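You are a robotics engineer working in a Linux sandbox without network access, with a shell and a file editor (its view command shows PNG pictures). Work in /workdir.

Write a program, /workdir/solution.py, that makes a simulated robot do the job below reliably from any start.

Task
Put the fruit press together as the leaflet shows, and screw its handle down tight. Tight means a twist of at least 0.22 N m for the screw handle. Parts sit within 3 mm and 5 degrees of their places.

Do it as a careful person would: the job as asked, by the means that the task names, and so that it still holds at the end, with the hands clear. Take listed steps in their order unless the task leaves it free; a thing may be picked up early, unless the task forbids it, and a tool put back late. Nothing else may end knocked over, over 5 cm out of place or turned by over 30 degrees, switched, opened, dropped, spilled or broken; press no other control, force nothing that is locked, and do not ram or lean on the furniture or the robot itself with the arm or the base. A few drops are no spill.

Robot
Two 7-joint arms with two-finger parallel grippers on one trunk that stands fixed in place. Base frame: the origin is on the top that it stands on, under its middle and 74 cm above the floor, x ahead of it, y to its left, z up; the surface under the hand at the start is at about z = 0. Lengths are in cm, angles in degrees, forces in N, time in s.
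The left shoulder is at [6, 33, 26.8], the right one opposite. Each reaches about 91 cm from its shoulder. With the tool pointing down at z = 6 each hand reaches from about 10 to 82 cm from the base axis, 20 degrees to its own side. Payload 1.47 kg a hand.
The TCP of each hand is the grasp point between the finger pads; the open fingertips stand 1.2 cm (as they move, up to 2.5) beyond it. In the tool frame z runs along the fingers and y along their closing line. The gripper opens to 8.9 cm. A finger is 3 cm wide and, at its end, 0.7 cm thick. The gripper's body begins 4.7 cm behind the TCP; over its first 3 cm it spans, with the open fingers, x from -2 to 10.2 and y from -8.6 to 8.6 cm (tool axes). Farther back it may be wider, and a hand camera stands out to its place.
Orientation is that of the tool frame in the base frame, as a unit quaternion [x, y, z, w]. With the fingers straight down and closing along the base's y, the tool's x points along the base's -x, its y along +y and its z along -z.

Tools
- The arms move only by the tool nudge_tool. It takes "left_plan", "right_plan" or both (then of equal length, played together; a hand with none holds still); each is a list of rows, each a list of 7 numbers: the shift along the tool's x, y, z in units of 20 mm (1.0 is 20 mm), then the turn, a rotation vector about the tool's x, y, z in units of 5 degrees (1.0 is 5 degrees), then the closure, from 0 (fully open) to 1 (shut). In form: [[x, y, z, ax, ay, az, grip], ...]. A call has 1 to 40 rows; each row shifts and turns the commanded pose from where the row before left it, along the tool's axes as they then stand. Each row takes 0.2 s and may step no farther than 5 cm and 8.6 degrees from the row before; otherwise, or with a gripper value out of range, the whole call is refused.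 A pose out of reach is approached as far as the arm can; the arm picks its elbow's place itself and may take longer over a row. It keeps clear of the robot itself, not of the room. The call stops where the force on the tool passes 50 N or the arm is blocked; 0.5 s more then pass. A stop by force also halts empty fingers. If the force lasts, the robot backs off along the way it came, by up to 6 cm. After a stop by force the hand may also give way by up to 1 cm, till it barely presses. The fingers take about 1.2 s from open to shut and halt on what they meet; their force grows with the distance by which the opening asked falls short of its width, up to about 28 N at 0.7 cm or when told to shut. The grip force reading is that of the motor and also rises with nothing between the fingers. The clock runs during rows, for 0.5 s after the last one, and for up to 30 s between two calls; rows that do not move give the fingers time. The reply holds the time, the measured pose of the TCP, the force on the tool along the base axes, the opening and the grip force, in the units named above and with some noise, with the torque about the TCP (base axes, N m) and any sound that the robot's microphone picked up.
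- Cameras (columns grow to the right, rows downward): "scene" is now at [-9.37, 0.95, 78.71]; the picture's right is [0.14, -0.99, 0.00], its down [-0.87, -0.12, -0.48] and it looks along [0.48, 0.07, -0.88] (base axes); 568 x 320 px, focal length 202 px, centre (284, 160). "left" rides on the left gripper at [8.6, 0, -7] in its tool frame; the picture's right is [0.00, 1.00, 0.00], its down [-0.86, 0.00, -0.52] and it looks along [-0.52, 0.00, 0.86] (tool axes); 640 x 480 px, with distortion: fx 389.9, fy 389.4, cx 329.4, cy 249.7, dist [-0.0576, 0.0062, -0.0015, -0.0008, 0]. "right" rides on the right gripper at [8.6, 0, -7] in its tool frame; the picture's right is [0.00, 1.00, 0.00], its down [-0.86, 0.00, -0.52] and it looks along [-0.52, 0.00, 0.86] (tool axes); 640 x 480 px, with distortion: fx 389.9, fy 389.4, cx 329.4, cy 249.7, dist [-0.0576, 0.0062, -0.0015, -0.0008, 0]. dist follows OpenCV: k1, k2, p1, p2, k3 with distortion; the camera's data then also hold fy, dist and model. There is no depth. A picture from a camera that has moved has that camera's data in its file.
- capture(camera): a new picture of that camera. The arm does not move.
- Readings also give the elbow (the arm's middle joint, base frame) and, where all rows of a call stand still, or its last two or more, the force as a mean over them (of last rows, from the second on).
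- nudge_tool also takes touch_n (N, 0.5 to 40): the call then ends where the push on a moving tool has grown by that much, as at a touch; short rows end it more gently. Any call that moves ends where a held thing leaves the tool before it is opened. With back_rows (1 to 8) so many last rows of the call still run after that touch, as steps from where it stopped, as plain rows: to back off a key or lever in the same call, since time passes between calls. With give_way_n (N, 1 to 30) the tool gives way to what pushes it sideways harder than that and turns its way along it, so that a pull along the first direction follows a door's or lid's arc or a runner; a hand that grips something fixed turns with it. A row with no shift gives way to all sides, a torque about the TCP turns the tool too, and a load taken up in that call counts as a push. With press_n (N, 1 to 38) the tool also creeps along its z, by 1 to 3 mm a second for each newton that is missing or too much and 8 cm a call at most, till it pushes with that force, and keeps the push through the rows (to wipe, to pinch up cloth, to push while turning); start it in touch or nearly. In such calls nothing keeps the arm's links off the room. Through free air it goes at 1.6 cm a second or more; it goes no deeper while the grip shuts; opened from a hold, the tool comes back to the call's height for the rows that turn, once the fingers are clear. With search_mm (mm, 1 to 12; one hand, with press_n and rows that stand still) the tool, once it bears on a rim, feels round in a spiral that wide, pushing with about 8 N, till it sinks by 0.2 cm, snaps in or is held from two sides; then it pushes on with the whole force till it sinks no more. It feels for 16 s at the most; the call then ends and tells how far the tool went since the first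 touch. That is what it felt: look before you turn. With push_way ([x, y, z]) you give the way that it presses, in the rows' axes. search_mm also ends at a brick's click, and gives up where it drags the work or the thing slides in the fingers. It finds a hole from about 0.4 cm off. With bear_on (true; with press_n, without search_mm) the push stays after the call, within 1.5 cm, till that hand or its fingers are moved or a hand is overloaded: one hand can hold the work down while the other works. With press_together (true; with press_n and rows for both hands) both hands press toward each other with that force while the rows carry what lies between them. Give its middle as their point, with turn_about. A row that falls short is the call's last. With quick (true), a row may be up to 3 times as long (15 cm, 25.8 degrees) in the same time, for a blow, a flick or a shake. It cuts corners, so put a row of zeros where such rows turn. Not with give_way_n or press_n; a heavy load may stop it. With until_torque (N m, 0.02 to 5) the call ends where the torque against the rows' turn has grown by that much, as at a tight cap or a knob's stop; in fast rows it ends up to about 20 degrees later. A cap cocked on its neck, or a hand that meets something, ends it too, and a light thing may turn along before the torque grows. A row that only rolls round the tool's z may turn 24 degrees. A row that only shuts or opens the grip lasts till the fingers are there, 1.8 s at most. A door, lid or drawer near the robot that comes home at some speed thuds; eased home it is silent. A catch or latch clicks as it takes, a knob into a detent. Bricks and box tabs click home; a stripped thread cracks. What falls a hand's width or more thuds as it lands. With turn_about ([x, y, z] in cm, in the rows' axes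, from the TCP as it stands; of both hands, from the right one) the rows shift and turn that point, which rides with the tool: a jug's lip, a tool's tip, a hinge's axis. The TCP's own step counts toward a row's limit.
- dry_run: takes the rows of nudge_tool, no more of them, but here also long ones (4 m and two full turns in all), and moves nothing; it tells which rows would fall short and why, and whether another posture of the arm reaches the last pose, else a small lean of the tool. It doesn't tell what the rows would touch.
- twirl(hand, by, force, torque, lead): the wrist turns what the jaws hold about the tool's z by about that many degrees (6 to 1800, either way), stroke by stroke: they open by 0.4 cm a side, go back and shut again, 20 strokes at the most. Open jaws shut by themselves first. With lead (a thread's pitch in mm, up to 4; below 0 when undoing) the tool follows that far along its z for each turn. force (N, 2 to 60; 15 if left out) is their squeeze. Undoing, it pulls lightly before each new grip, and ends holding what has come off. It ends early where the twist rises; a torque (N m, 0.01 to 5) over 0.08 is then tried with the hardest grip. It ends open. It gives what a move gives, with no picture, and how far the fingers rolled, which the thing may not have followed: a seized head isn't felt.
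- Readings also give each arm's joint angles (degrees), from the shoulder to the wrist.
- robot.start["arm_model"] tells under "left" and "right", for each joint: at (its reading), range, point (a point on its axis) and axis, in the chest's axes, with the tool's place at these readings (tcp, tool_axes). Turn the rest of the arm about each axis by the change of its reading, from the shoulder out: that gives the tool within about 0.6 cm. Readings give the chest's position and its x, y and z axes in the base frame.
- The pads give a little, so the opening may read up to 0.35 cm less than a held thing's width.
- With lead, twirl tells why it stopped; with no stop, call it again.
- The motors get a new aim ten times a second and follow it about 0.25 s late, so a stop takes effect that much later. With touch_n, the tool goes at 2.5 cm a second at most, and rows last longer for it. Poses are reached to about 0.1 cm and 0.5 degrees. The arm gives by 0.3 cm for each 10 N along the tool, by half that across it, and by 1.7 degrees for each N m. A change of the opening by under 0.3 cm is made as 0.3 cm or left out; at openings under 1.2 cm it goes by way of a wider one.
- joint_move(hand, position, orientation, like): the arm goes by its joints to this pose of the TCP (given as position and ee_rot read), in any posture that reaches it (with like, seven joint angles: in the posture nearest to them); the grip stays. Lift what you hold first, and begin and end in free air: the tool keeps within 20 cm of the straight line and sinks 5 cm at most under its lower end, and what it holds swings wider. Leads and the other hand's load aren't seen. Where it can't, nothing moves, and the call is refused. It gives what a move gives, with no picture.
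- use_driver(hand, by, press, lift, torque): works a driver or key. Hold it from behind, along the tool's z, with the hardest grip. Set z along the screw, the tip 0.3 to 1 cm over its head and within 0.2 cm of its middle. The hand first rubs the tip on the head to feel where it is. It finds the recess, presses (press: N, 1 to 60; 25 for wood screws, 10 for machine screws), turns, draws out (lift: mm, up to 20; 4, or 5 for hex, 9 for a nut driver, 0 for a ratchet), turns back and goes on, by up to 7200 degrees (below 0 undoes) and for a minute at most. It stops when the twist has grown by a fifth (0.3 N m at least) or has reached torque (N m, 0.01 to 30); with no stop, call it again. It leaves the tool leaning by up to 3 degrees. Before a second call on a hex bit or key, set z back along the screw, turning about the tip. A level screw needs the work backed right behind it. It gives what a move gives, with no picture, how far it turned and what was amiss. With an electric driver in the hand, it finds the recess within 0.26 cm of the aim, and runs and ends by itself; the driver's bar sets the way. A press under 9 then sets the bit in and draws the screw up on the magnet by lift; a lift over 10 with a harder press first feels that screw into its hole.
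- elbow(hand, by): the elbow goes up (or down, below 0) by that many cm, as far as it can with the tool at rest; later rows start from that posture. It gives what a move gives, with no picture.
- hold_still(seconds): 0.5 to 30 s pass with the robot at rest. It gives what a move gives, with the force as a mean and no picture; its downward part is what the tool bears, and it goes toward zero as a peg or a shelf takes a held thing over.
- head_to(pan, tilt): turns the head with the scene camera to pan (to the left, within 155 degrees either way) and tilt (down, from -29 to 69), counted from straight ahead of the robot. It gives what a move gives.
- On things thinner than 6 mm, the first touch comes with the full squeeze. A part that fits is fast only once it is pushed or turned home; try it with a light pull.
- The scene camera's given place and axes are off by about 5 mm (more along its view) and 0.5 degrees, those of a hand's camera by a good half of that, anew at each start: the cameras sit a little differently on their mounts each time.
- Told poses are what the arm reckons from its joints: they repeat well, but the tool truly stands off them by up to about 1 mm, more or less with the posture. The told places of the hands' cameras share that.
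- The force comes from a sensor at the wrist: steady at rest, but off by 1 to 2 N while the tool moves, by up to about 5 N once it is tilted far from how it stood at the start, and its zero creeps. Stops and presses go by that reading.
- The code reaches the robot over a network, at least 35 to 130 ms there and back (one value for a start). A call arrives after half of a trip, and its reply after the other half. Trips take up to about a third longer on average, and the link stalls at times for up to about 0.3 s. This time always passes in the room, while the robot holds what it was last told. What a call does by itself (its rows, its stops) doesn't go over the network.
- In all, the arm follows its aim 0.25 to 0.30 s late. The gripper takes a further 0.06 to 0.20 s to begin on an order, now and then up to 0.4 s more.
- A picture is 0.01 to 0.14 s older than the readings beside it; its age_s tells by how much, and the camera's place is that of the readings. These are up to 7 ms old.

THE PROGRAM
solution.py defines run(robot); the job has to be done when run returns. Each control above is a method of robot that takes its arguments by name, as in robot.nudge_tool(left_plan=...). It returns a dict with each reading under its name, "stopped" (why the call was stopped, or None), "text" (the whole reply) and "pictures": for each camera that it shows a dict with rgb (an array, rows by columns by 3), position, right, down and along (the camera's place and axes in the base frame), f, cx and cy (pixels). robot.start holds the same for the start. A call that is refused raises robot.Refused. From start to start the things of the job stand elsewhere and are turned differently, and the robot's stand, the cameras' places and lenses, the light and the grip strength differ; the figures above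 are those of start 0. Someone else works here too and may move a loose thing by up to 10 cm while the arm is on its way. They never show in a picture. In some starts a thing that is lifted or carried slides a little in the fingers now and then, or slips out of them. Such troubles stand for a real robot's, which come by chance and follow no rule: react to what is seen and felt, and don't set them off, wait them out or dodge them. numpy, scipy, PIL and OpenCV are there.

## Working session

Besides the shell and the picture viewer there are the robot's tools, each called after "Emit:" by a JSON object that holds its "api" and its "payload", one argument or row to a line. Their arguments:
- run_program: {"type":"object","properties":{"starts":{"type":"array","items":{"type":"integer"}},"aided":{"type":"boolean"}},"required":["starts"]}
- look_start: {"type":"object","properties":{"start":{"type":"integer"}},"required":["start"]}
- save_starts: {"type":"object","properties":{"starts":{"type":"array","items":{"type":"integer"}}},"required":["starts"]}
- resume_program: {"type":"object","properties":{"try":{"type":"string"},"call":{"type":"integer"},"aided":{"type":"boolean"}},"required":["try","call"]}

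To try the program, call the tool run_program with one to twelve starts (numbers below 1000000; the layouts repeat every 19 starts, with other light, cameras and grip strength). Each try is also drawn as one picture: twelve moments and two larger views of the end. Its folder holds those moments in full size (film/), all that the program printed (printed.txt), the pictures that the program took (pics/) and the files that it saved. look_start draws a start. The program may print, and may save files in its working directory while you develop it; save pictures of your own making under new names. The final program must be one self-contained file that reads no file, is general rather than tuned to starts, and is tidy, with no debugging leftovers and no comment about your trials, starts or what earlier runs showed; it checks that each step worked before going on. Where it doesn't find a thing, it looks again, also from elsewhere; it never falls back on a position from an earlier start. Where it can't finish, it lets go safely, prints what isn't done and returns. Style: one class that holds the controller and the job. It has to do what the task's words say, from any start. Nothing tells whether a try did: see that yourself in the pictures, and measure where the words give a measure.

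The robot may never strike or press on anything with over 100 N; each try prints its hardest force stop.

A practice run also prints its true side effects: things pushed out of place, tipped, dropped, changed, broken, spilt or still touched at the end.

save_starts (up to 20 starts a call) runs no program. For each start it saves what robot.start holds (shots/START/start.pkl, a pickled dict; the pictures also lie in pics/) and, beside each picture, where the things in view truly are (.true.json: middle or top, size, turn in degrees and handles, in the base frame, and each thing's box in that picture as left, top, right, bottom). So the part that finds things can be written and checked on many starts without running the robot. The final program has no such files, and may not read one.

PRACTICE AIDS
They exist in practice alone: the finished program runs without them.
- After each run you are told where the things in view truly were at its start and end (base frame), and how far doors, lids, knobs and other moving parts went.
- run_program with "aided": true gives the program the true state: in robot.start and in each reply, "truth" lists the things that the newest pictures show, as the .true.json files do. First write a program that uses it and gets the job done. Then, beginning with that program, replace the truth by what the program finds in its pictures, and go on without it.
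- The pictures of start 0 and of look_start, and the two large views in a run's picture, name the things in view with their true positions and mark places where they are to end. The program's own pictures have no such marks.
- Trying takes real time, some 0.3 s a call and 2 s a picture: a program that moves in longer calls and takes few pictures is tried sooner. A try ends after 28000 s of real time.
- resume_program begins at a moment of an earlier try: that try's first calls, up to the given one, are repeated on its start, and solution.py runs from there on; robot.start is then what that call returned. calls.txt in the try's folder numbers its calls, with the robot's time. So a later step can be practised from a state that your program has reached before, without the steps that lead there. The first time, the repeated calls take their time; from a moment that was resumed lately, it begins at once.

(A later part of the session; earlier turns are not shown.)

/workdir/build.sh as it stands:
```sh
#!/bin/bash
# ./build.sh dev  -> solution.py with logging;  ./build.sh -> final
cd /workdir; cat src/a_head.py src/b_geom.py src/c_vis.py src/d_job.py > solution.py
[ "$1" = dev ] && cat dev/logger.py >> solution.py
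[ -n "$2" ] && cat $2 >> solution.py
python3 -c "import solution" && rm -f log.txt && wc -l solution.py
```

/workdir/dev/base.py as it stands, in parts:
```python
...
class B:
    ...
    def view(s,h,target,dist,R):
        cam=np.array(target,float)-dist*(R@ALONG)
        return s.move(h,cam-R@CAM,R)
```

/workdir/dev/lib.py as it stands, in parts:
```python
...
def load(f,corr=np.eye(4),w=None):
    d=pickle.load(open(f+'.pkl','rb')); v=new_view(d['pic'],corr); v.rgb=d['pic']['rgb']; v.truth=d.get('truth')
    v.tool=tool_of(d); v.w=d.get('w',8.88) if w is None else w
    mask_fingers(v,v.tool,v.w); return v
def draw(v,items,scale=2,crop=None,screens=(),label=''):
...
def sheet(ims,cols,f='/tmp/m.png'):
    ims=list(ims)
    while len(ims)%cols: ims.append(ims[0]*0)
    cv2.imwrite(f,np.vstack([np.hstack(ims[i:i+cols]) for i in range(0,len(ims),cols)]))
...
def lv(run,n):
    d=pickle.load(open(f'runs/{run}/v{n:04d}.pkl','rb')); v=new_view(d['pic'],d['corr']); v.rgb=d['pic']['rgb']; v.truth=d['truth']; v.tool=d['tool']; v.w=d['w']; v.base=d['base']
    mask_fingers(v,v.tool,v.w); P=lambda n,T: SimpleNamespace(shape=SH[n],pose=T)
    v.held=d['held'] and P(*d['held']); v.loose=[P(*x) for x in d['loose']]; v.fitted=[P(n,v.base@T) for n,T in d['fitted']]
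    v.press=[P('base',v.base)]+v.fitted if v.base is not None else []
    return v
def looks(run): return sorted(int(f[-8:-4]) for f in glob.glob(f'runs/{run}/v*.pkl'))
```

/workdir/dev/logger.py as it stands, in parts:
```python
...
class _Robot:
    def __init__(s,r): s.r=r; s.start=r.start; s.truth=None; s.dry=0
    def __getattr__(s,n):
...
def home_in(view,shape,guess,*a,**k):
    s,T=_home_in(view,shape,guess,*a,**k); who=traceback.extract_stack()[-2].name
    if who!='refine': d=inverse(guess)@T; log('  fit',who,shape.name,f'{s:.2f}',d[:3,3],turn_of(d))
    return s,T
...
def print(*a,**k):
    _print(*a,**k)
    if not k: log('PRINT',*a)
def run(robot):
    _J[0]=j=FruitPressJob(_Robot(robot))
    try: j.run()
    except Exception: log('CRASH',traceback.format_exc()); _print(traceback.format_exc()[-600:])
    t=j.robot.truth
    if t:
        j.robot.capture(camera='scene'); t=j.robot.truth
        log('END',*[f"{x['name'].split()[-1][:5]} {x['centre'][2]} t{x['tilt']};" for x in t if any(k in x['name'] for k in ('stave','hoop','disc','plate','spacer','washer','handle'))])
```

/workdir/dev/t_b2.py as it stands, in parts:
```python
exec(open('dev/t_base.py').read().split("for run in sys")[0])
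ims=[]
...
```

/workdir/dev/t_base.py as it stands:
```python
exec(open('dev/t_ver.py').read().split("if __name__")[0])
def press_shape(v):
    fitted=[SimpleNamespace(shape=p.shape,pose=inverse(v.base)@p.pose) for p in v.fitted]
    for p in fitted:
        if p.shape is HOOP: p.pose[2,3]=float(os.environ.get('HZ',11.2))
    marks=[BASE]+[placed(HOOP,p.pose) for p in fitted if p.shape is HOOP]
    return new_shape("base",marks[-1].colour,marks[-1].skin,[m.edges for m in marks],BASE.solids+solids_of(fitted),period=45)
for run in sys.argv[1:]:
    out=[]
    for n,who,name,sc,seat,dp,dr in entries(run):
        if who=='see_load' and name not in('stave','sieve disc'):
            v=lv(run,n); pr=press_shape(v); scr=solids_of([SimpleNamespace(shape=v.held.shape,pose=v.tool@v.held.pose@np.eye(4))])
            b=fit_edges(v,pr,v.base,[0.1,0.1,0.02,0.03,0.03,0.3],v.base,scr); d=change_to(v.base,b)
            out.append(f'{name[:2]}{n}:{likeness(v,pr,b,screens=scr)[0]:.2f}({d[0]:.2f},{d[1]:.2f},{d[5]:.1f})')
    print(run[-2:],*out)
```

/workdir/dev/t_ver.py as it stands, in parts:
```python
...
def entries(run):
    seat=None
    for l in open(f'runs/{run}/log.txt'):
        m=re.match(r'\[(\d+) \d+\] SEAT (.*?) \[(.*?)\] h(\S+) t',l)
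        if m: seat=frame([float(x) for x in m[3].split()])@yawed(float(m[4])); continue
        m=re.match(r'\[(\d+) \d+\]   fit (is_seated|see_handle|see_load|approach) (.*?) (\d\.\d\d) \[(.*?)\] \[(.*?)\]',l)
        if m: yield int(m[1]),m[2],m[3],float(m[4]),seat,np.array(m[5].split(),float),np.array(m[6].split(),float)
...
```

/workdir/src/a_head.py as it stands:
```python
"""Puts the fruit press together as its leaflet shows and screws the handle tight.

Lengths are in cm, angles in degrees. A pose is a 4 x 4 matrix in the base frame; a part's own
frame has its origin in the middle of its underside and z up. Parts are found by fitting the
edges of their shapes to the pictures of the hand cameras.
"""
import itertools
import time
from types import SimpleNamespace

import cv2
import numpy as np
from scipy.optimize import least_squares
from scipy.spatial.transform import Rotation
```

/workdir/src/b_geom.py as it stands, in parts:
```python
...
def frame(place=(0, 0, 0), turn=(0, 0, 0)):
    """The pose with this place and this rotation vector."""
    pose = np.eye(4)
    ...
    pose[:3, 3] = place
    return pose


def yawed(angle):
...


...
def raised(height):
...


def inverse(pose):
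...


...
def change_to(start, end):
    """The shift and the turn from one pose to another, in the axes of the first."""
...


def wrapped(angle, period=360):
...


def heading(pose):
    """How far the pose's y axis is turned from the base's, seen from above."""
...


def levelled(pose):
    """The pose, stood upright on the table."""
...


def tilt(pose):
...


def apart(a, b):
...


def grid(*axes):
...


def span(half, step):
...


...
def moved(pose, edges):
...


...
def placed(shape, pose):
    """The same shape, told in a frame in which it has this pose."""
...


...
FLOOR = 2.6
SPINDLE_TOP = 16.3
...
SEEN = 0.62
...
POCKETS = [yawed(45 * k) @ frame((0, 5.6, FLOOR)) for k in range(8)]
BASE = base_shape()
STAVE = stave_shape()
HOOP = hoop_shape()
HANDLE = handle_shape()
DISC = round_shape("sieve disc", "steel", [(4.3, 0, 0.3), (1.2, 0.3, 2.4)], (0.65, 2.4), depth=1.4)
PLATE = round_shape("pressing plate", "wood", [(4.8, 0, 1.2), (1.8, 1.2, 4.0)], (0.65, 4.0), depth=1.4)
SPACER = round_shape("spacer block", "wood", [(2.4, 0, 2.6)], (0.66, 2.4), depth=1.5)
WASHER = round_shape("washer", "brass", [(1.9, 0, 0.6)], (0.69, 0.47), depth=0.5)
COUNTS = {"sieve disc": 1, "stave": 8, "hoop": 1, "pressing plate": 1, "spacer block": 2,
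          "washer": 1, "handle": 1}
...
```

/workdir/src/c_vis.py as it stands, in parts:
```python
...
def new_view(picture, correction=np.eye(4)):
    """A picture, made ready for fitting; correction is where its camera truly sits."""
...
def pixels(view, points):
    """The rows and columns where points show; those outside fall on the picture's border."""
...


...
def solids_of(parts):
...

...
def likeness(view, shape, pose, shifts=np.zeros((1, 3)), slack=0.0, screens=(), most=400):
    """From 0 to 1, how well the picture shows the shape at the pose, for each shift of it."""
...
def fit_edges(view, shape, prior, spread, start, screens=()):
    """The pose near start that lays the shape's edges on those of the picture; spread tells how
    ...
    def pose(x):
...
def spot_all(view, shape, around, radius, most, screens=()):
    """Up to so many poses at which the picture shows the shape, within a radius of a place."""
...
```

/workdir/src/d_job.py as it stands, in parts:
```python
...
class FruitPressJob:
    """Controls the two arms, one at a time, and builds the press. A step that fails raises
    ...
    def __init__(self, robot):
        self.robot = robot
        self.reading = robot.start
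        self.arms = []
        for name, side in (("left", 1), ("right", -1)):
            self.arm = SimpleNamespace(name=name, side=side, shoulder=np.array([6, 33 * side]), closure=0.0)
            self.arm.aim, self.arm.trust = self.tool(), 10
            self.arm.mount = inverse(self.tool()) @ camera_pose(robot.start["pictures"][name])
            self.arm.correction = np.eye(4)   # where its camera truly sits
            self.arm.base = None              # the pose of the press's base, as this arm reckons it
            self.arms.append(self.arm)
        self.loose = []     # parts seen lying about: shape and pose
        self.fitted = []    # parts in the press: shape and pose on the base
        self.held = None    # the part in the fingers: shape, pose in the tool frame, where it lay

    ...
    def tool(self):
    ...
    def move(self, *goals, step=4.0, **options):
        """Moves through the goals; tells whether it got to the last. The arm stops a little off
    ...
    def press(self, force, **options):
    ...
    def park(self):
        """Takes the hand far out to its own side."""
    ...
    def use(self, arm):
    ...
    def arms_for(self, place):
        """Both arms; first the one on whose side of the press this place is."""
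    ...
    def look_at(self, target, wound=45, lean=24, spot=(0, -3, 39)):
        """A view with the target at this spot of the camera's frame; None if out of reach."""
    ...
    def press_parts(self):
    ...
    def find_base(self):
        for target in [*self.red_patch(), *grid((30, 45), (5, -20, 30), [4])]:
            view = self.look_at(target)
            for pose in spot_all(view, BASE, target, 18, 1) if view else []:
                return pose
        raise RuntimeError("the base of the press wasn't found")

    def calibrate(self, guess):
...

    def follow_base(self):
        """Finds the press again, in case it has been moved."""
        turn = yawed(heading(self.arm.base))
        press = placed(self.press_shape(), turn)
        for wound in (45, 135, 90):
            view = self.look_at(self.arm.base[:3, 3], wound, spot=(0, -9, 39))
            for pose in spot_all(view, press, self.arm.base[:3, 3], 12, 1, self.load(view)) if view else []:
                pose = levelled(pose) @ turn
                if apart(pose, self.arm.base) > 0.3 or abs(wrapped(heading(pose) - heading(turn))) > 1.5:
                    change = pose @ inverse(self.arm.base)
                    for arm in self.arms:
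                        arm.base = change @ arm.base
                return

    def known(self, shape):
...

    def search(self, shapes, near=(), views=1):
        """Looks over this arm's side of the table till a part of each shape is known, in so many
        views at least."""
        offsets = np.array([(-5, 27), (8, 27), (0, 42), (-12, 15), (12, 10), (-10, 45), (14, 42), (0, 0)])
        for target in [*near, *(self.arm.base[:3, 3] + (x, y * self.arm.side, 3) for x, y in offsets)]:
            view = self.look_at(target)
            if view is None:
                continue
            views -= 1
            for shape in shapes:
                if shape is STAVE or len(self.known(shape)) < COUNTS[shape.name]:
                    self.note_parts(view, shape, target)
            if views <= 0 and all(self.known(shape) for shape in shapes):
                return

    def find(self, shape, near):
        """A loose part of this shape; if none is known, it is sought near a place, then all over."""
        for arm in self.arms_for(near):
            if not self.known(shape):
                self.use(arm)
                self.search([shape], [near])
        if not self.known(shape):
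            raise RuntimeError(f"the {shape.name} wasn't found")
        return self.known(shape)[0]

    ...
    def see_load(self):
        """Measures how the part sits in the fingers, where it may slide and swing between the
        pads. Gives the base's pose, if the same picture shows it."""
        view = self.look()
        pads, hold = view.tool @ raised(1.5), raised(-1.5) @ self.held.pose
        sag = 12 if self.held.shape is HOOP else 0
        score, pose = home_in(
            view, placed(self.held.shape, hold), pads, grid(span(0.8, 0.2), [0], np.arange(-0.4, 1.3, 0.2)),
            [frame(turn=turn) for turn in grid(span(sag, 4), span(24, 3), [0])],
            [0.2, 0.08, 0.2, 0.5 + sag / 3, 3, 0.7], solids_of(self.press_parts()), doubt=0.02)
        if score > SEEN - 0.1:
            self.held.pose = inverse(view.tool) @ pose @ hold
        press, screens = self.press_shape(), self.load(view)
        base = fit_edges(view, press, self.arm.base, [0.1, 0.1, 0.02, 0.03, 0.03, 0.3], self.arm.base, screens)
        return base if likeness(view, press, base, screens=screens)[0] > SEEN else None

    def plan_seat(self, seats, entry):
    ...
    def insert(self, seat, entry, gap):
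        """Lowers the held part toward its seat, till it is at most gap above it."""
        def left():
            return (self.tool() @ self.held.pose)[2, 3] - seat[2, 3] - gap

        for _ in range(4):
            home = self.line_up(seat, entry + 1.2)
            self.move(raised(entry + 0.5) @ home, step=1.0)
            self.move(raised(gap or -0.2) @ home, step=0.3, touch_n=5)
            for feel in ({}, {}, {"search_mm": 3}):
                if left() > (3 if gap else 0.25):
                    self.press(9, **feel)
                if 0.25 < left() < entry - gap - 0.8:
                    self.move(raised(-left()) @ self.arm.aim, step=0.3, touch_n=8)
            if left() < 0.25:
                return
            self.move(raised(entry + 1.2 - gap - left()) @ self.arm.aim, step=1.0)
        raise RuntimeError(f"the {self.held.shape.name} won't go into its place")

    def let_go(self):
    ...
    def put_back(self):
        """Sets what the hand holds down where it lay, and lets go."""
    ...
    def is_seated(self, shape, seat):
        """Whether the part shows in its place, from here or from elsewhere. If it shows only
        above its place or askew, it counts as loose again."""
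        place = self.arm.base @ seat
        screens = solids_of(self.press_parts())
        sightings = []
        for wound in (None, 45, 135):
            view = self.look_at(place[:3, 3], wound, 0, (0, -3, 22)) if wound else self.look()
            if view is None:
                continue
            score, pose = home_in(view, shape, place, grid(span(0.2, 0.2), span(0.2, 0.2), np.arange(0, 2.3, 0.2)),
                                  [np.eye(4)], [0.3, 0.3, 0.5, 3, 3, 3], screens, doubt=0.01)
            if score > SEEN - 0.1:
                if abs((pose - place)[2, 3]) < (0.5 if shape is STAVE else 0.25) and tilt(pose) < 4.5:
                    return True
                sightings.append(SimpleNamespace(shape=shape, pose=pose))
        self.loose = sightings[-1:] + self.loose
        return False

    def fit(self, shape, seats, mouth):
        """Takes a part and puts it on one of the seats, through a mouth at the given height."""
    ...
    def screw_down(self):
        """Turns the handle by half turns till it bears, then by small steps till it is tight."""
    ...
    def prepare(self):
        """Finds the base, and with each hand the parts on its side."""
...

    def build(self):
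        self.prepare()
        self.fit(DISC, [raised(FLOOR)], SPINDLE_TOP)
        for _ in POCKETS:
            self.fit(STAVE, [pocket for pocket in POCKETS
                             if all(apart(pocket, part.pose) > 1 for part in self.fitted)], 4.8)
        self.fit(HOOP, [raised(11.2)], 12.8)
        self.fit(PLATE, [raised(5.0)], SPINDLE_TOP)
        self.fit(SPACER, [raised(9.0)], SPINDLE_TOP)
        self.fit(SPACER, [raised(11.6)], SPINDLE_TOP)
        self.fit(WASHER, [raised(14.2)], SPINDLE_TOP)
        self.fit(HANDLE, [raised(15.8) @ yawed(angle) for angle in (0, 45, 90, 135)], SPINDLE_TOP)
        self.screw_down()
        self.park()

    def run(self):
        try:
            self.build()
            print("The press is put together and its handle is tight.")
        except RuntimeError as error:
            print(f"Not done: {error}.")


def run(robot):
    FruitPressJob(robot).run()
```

View /tmp/m.png

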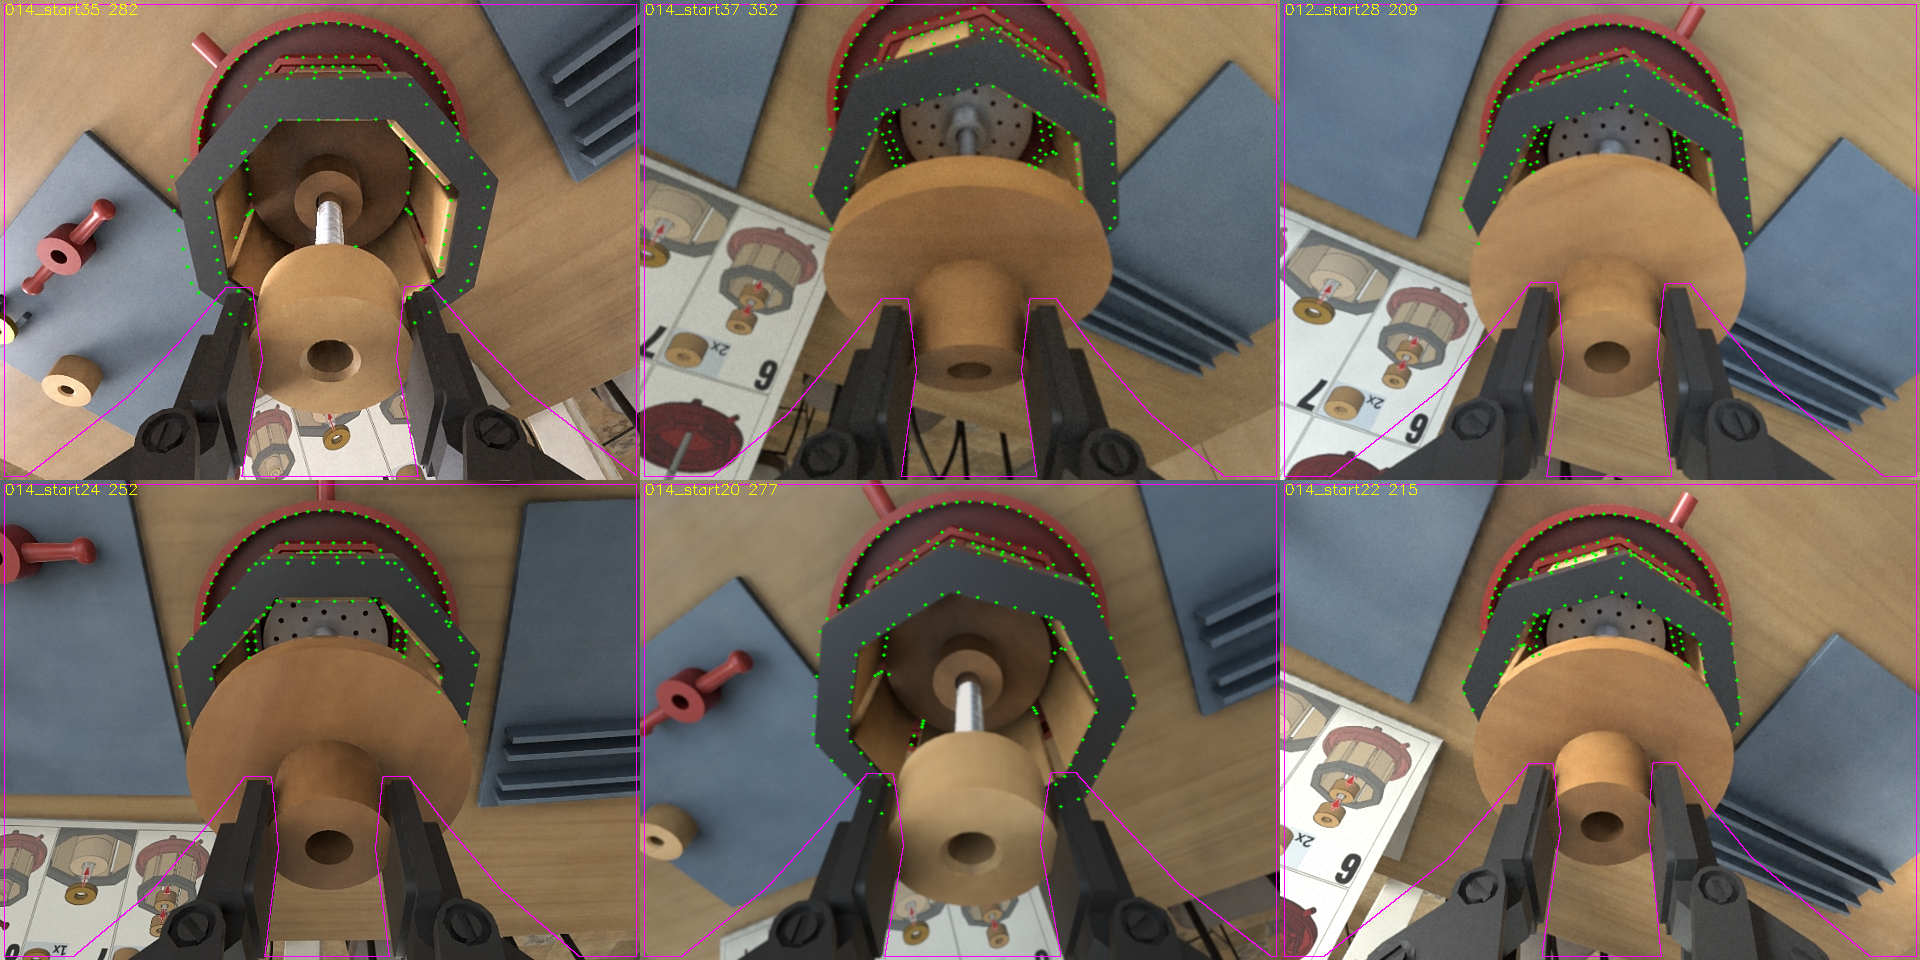

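```bash
cd /workdir && cat > dev/t_hoop.py <<'E'
exec(open('dev/lib.py').read())
for run in sys.argv[1:]:
    out=[];last=None
    for n in looks(run):
        d=pickle.load(open(f'runs/{run}/v{n:04d}.pkl','rb'))
        if not any(x[0]=='hoop' for x in d['fitted']): continue
        t={x['name']:x for x in d['truth']}
        h=[x for k,x in t.items() if 'hoop' in k]; b=[x for k,x in t.items() if 'base' in k]
        if not h or not b: continue
        cur=(tuple(h[0]['centre']),tuple(b[0]['centre']))
        if cur!=last:
            off=np.array(h[0]['centre'][:2])-d['base'][:2,3]
            out.append(f"{n}:({off[0]:.2f},{off[1]:.2f}) z{h[0]['centre'][2]}")
        last=cur
    print(run,*out)
print(h,b)
E
python3 dev/t_hoop.py 014_start2{0,1,2,3,4} 014_start3{4,5,7} 012_start2{6,8} 012_start30 011_start0; awk '{n=substr($1,2)+0} n>=238&&n<=272' runs/014_start35/log.txt | sed -E 's/ +/ /g; s/\[ /[/g' | cut -c1-200
```

```text
014_start20 253:(0.19,-0.06) z12.1 328:(0.01,-0.08) z12.1
014_start21 213:(-0.08,0.16) z12.1
014_start22 208:(0.10,0.02) z12.1
014_start23 285:(0.08,0.02) z12.1
014_start24 238:(-0.22,0.12) z12.1
014_start34 296:(-0.06,-0.03) z12.1
014_start35 258:(0.14,0.24) z12.1 413:(0.14,0.14) z12.1 420:(0.14,0.14) z12.1
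014_start37 289:(-0.06,0.08) z12.1
012_start26 203:(-0.02,0.02) z12.1
012_start28 202:(-0.09,0.19) z12.1
012_start30 238:(0.12,0.10) z12.1
011_start0 308:(0.01,0.04) z12.1
[{'name': 'basket hoop', 'centre': [34.0, 7.4, 12.1], 'size': [13.2, 13.2, 1.7], 'yaw': -92.0, 'tilt': 0, 'foot_top_z': [11.2, 12.9]}] [{'name': 'fruit press base', 'centre': [33.1, 7.4, 8.2], 'size': [17.6, 19.4, 16.3], 'yaw': -91.0, 'tilt': 0, 'foot_top_z': [0.0, 16.3]}]
[238 292] GRASP right hoop [39.51 -8.87 0.86] h0.0 t0.0 wound 79 lean 0 dry 84
[239 292] r 18 [35.35, -12.93, 8.62] F [-0.5, 0.3, -0.4] Mz 0.01 w 3.38 J [99, -17, -67, 150, -25, 39, -82]
[240 297] fit approach hoop 0.90 [-0.03 -0.03 0.03] [0.13 -0.05 0.15]
[241 297] r 1 [35.33, -13.07, 5.99] F [-0.8, 0.3, -0.4] Mz 0.0 w 3.38 J [107, -10, -75, 152, -18, 32, -88]
[242 299] r 5 {'touch_n': 8} [35.37, -13.03, 4.05] F [-0.6, 0.4, -0.4] Mz 0.01 w 3.38 J [130, -9, -99, 152, -19, 27, -87]
[243 301] r 1 [35.36, -13.03, 4.04] F [-0.8, -0.1, -0.4] Mz 0.0 w 1.44 J [130, -9, -99, 152, -19, 28, -87]
[244 302] r 3 [35.34, -13.0, 6.61] F [-0.5, 0.3, -2.8] Mz 0.0 w 1.44 J [106, -12, -74, 151, -21, 34, -86]
[245 303] SEAT hoop [0. 0. 11.3] h-0.0 t0.0 gap 0
[246 303] r 13 [30.38, 7.21, 17.16] F [-0.8, 0.2, -2.6] Mz 0.01 w 1.44 J [108, 6, -50, 122, 6, 54, -86]
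[247 307] fit see_load hoop 0.70 [-0.08 0.07 0.08] [-0.04 -0.01 -0.12]
[247 307] LOAD hoop base moved [-0.02 -0.01 0.02 -0. -0. 0.04]
[248 307] r 1 [30.23, 7.12, 16.53] F [-0.6, 0.2, -2.7] Mz 0.01 w 1.44 J [108, 6, -50, 123, 6, 53, -86]
[249 308] r 8 {'touch_n': 5} [30.25, 7.2, 14.76] F [-0.8, 0.4, -3.0] Mz 0.01 w 1.44 J [106, 8, -49, 124, 8, 51, -88] stopped in row 8 (right hand): the force on the tool changed by as much as was aske
[250 311] r 3 {'press_n': 9} [30.43, 7.34, 14.44] F [-1.0, -1.3, 10.4] Mz 0.01 w 1.44 J [106, 9, -48, 124, 9, 50, -89]
[251 312] r 1 [30.43, 7.31, 14.46] F [-0.6, 0.4, -0.4] Mz 0.01 w 2.2 J [106, 9, -48, 124, 9, 50, -89]
[252 314] r 3 [30.22, 7.15, 17.84] F [-0.5, 0.4, -0.7] Mz 0.01 w 2.2 J [106, 4, -48, 122, 4, 55, -85]
[253 315] fit is_seated hoop 0.88 [0.18 0.2 -0.01] [0.2 -0.05 0.24]
[253 315] SEATED hoop True
[255 315] r 20 [29.71, -62.02, 30.08] F [-0.5, 0.4, -0.5] Mz 0.01 w 8.89 J [46, -69, -54, 120, -52, 107, -71]
[256 321] GRASP left pressing plate [28.23 48.28 0.84] h0.0 t0.1 wound 71 lean 0 dry 87
[257 321] l 9 [28.18, 48.23, 10.72] F [-0.4, -0.3, 0.3] Mz 0.01 w 5.62 J [12, -43, -51, 164, -40, 54, -79]
[258 324] fit approach pressing plate 0.88 [0.01 0. -0.06] [-0.22 0.11 0.02]
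[259 324] l 1 [28.26, 48.38, 8.01] F [-0.5, -0.4, 0.6] Mz 0.01 w 5.62 J [13, -37, -55, 165, -43, 47, -79]
[260 326] l 6 {'touch_n': 8} [28.21, 48.36, 5.77] F [-0.2, -0.1, 0.4] Mz 0.0 w 5.62 J [15, -31, -60, 166, -44, 40, -79]
[261 328] l 1 [28.2, 48.36, 5.77] F [-0.3, -0.1, 0.4] Mz 0.0 w 3.6 J [16, -31, -60, 166, -44, 40, -79]
[262 329] l 3 [28.19, 48.3, 8.32] F [0.0, 0.1, -0.5] Mz 0.0 w 3.6 J [13, -37, -55, 165, -42, 48, -79]
[263 330] SEAT pressing plate [0. 0. 5.] h-60.0 t0.0 gap 1.9
[264 330] l 16 [33.97, 11.57, 22.46] F [0.0, 0.0, -0.6] Mz 0.01 w 3.6 J [51, -23, -12, 140, -5, 63, -88]
[265 336] fit see_load pressing plate 0.87 [0.02 -0.03 -0.05] [-0.09 0.16 0. ]
[265 336] LOAD pressing plate base moved [-0. 0. 0. 0. 0. 0.03]
[266 336] l 1 [33.95, 11.63, 21.77] F [-0.1, 0.0, -0.5] Mz 0.0 w 3.6 J [51, -23, -12, 141, -5, 62, -87]
[267 338] l 33 {'touch_n': 5} [33.96, 11.59, 11.84] F [-0.6, 0.0, -0.4] Mz 0.01 w 3.6 J [50, -13, -13, 150, -4, 42, -89]
[268 345] l 1 [33.95, 11.61, 11.82] F [-0.4, -0.1, 0.4] Mz 0.01 w 4.39 J [50, -13, -13, 150, -4, 42, -89]
[269 346] l 3 [33.96, 11.61, 15.91] F [-0.5, 0.1, 0.4] Mz 0.01 w 4.39 J [50, -18, -12, 147, -5, 51, -88]
[270 347] fit is_seated pressing plate 0.59 [0.05 0.01 -0.06] [-0.15 0.15 -0. ]
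[270 347] SEATED pressing plate True
[272 347] l 16 [29.97, 62.07, 30.08] F [-0.4, -0.4, 0.3] Mz 0.01 w 8.89 J [17, -37, -51, 123, -29, 83, -94]
```

```bash
cd /workdir && cat > dev/t_b3.py <<'E'
exec(open('dev/t_base.py').read().split("for run in sys")[0])
for run in sys.argv[1:]:
    out=[]
    for n,who,name,sc,seat,dp,dr in entries(run):
        if who=='see_load' and name not in('stave','sieve disc'):
            v=lv(run,n); pr=press_shape(v); scr=solids_of([SimpleNamespace(shape=v.held.shape,pose=v.tool@v.held.pose@np.eye(4))])
            s2=scr+solids_of(v.fitted); o=[]
            for sh in ((0,0,0),(0.7,0,0),(0,1.2,0)):
                g=frame(sh)@v.base
                b=fit_edges(v,BASE,g,[0.1,0.1,0.02,0.03,0.03,0.3],g,s2); d=change_to(v.base,b)
                o.append(f'{likeness(v,pr,b,slack=0.08,screens=scr)[0]:.2f}/{likeness(v,BASE,b,screens=s2)[0]:.2f}'.replace('0.','.'))
                if not any(sh): o[-1]+=f'({np.hypot(d[0],d[1]):.2f})'
            out.append(f'{name[:2]}:'+','.join(o))
    print(run[-2:],*out[1:5])
E
python3 dev/t_b3.py 014_start2{0,1,2,3,4} 014_start3{4,5,7} 012_start2{6,8}
```

```text
20 pr:.81/.82(0.01),.35/.35,.29/.29 sp:.83/.84(0.05),.30/.34,.22/.24 sp:.83/.86(0.03),.32/.40,.24/.28 wa:.86/.85(0.04),.30/.38,.27/.26
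21 pr:.84/.81(0.03),.35/.35,.28/.20 sp:.93/.81(0.04),.29/.43,.20/.22 sp:.95/.83(0.02),.28/.42,.18/.27 wa:.93/.85(0.01),.29/.41,.18/.23
22 pr:.85/.77(0.02),.33/.36,.36/.34 sp:.91/.83(0.03),.28/.30,.29/.22 sp:.95/.86(0.03),.28/.27,.29/.20 wa:.94/.88(0.04),.29/.32,.30/.22
23 pr:.91/.84(0.07),.38/.38,.39/.30 sp:.91/.82(0.01),.30/.30,.19/.27 sp:.91/.80(0.02),.31/.35,.16/.24 sp:.92/.83(0.04),.33/.34,.20/.31
24 pr:.79/.86(0.04),.22/.31,.35/.28
34 pr:.89/.79(0.02),.31/.38,.31/.23 sp:.96/.86(0.02),.36/.39,.31/.26 sp:.98/.87(0.01),.33/.38,.31/.25 sp:.97/.88(0.02),.33/.38,.25/.28
35 pr:.51/.68(0.00),.30/.28,.35/.24 sp:.62/.82(0.04),.38/.46,.43/.30 sp:.62/.83(0.03),.32/.39,.45/.31 wa:.64/.84(0.03),.39/.44,.39/.31
37 pr:.66/.77(0.02),.25/.37,.32/.35 pr:.52/.45(0.08),.26/.39,.13/.14
26 pr:.95/.86(0.01),.30/.41,.30/.28 sp:.96/.85(0.02),.35/.39,.28/.30 sp:.97/.86(0.01),.36/.38,.26/.33 wa:.98/.86(0.05),.33/.40,.32/.26
28 pr:.80/.80(0.01),.28/.51,.29/.37 pr:.82/.81(0.03),.30/.45,.30/.35 sp:.85/.83(0.02),.26/.32,.25/.15 sp:.87/.89(0.00),.30/.37,.30/.21
```

```bash
cd /workdir && cat > dev/t_b4.py <<'E'
exec(open('dev/lib.py').read())
for run,lo,hi in (('014_start20',340,349),('014_start37',355,364),('014_start23',439,448),('014_start34',321,333),('014_start34',546,555)):
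    for n in looks(run):
        if lo<=n<=hi:
            v=lv(run,n); turn=yawed(heading(v.base)); press=placed(BASE,turn)
            press.solids+=[s@inverse(turn) for s in solids_of([SimpleNamespace(shape=p.shape,pose=inverse(v.base)@p.pose) for p in v.fitted])]
            scr=solids_of([SimpleNamespace(shape=v.held.shape,pose=v.tool@v.held.pose)] if v.held else [])
            f=spot_all(v,press,v.base[:3,3],12,1,scr)
            print(run,n,v.held and v.held.shape.name,'%.2f'%likeness(v,press,v.base@inverse(turn),screens=scr)[0],[change_to(v.base,levelled(p)@turn)[[0,1,5]] for p in f])
for i in range(19):
    f=f'shots/{i}/start.pkl'
    if not os.path.exists(f): continue
    s=pickle.load(open(f,'rb')); view=new_view(s['pictures']['scene'])
    places=grid(np.arange(10,56),np.arange(-40,41),[4]); red=view.colours['red'][pixels(view,places)].reshape(46,81)==0
    d=cv2.blur(np.float32(red),(13,13),borderType=cv2.BORDER_CONSTANT)
    import json; t=json.load(open(glob.glob(f'shots/{i}/pics/*scene.true.json')[0])); t=t if isinstance(t,list) else t.get('things')
    b=[x for x in t if 'base' in x['name']]
    print(i,places[d.argmax()],round(float(d.max()),2),b and b[0].get('centre'),end=' | ')
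E
python3 dev/t_b4.py
```

```text
014_start20 342 None 0.32 []
014_start20 345 None 0.29 []
014_start20 348 None 0.00 []
014_start37 357 pressing plate 0.26 []
014_start37 360 pressing plate 0.00 []
014_start37 363 pressing plate 0.00 []
014_start23 441 None 0.32 []
014_start23 444 None 0.00 []
014_start23 447 None 0.00 []
014_start34 323 spacer block 0.00 []
014_start34 326 spacer block 0.00 []
014_start34 329 spacer block 0.36 []
014_start34 548 None 0.38 []
014_start34 551 None 0.00 []
014_start34 554 None 0.00 []
0 [33.  7.  4.] 0.98 [33.1, 7.4, 8.2] | 1 [27. 10.  4.] 0.98 [26.6, 11.0, 8.2] | 2 [32.  2.  4.] 0.97 [31.4, 2.0, 8.2] | 3 [33. -4.  4.] 0.97 [32.4, -4.2, 8.2] | 4 [31. 12.  4.] 0.98 [31.4, 12.0, 8.2] | 5 [22. 22.  4.] 0.96 [21.4, 22.0, 8.2] | 6 [33.  7.  4.] 0.97 [32.7, 7.4, 8.2] | 7 [33. 10.  4.] 0.97 [32.7, 10.1, 8.2] | 8 [32.  5.  4.] 0.97 [33.3, 6.7, 8.2] | 9 [32. -4.  4.] 0.98 [31.5, -4.7, 8.2] | 10 [33.  7.  4.] 0.98 [32.5, 7.3, 8.2] | 11 [33. -3.  4.] 0.96 [32.7, -2.7, 8.2] | 12 [32.  6.  4.] 0.98 [31.4, 7.0, 8.2] | 13 [33. 16.  4.] 0.97 [33.5, 16.3, 8.2] | 14 [33.  5.  4.] 0.97 [31.8, 6.0, 8.2] | 15 [27. 10.  4.] 0.98 [27.3, 11.3, 8.2] | 16 [32. 11.  4.] 0.97 [33.1, 11.5, 8.2] | 17 [27. 11.  4.] 0.96 [26.4, 12.0, 8.2] | 18 [29.  0.  4.] 0.96 [28.2, 1.3, 8.2] | 
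```

```bash
cd /workdir && cat > dev/t_b5.py <<'E'
exec(open('dev/lib.py').read())
ims=[]
for run,n in (('014_start20',342),('014_start20',345),('014_start37',357)):
    v=lv(run,n); ims.append(draw(v,[(BASE,v.base)],1,screens=solids_of(v.fitted),label=f'{run} {n}'))
sheet(ims,3)
E
python3 dev/t_b5.py
```

```text
(no output)
```

View /tmp/m.png

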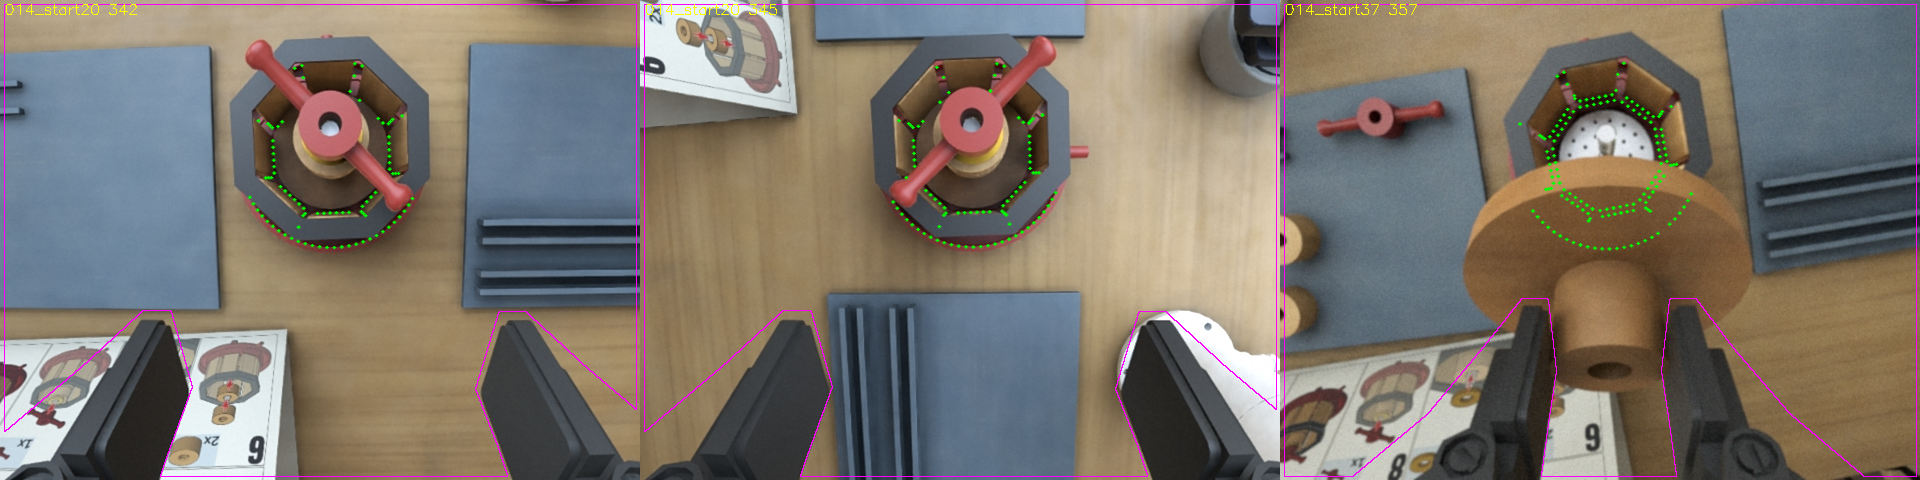

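```bash
cd /workdir && python3 - <<'E'
p='src/d_job.py'; s=open(p).read()
def rep(a,b):
    global s
    assert s.count(a)==1,(s.count(a),a)
    s=s.replace(a,b)
rep('''    def follow_base(self):
''','''    def note_base(self, pose):
        """Takes note if the press has been moved."""
        change = change_to(self.arm.base, levelled(pose))
        if np.hypot(*change[:2]) > 0.35 or abs(change[5]) > 1.5:
            change = levelled(pose) @ inverse(self.arm.base)
            for arm in self.arms:
                arm.base = change @ arm.base

    def follow_base(self):
''')
rep('''                pose = levelled(pose) @ turn
                if apart(pose, self.arm.base) > 0.3 or abs(wrapped(heading(pose) - heading(turn))) > 1.5:
                    change = pose @ inverse(self.arm.base)
                    for arm in self.arms:
                        arm.base = change @ arm.base
                return
''','''                return self.note_base(pose @ turn)
''')
rep('''        press, screens = self.press_shape(), self.load(view)
        base = fit_edges(view, press, self.arm.base, [0.1, 0.1, 0.02, 0.03, 0.03, 0.3], self.arm.base, screens)
        return base if likeness(view, press, base, screens=screens)[0] > SEEN else None
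''','''        score, base = home_in(
            view, BASE, self.arm.base, grid(span(0.6, 0.2), span(0.6, 0.2), [0]), [np.eye(4)],
            [0.1, 0.1, 0.02, 0.03, 0.03, 0.3], solids_of(self.press_parts()[1:]) + self.load(view), doubt=0.01)
        if score < SEEN:
            return None
        self.note_base(base)
        return base
''')
rep('''            if left() < 0.25:
                return
''','''            if left() < 0.25:
                if self.held.shape is HOOP:
                    self.move(raised(left() + 0.1) @ home, step=0.3, touch_n=5)
                return
''')
rep('''            score, pose = home_in(view, shape, place, grid(span(0.2, 0.2), span(0.2, 0.2), np.arange(0, 2.3, 0.2)),
                                  [np.eye(4)], [0.3, 0.3, 0.5, 3, 3, 3], screens, doubt=0.01)
            if score > SEEN - 0.1:
                if abs((pose - place)[2, 3]) < (0.5 if shape is STAVE else 0.25) and tilt(pose) < 4.5:
                    return True
''','''            score, pose = home_in(view, shape, place, grid(span(0.2, 0.2), span(0.2, 0.2), np.arange(0, 2.3, 0.2)),
                                  [np.eye(4)], [0.3, 0.3, 0.5, 3, 3, 3], screens, doubt=0.01)
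            if score > SEEN - 0.1:
                aside, above = np.hypot(*(pose - place)[:2, 3]), (pose - place)[2, 3]
                centred = shape is not HOOP or aside < 0.2
                if centred and abs(above) < (0.5 if shape is STAVE else 0.25) and tilt(pose) < 4.5:
                    return True
''')
rep('''            view = self.look_at(target)
            if view is None:
                continue
            views -= 1
''','''            view = self.look_at(target, wound)
            if view is None:
                continue
            views -= 1
''')
rep('''    def search(self, shapes, near=(), views=1):''','''    def search(self, shapes, near=(), views=1, wound=45):''')
rep('''        for arm in self.arms_for(near):
            if not self.known(shape):
                self.use(arm)
                self.search([shape], [near])
''','''        for wound, arm in itertools.product((45, 135), self.arms_for(near)):
            if not self.known(shape):
                self.use(arm)
                self.search([shape], [near], wound=wound)
''')
i=s.index('    def build(self):')
s=s[:i]+'''    def build(self):
        self.prepare()
        self.fit(DISC, [raised(FLOOR)], SPINDLE_TOP)
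        for _ in POCKETS:
            self.fit(STAVE, [pocket for pocket in POCKETS
                             if all(apart(pocket, part.pose) > 1 for part in self.fitted)], 4.8)
        self.fit(HOOP, [raised(11.2)], 12.8)
        self.fit(PLATE, [raised(5.0)], SPINDLE_TOP)
        self.fit(SPACER, [raised(9.0)], SPINDLE_TOP)
        self.fit(SPACER, [raised(11.6)], SPINDLE_TOP)
        self.fit(WASHER, [raised(14.2)], SPINDLE_TOP)
        self.fit(HANDLE, [raised(15.8) @ yawed(angle) for angle in (0, 45, 90, 135)], SPINDLE_TOP)
        self.screw_down()

    def run(self):
        failures = RuntimeError, self.robot.Refused
        try:
            self.build()
            print("The press is put together and its handle is tight.")
        except failures as error:
            missing = Counter(COUNTS) - Counter(part.shape.name for part in self.fitted)
            steps = [f"fit {count} x {name}" for name, count in missing.items()] + ["screw the handle tight"]
            print(f"Stopped, since {error}. Not done: {', '.join(steps)}.")
        try:
            if self.held:
                self.put_back()
            self.park()
        except failures as error:
            print(f"The hand isn't clear, since {error}.")


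def run(robot):
    FruitPressJob(robot).run()
'''
open(p,'w').write(s)
p='src/a_head.py'; s=open(p).read()
rep('import time\n','import time\nfrom collections import Counter\n')
open(p,'w').write(s)
p='dev/logger.py'; s=open(p).read()
rep("s.truth=None; s.dry=0","s.truth=None; s.dry=0; s.Refused=r.Refused")
rep("""f"{x['name'].split()[-1][:5]} {x['centre'][2]} t{x['tilt']};" for""","""f"{x['name'].split()[-1][:2]}{x['centre'][2]}"+(f"t{x['tilt']}" if x['tilt']>1 else '')+(f"{np.array(x['centre'][:2])-j.arm.base[:2,3]}" if 'hoop' in x['name'] else '') for""")
open(p,'w').write(s)
E
./build.sh dev
```

```text
1179 solution.py
```

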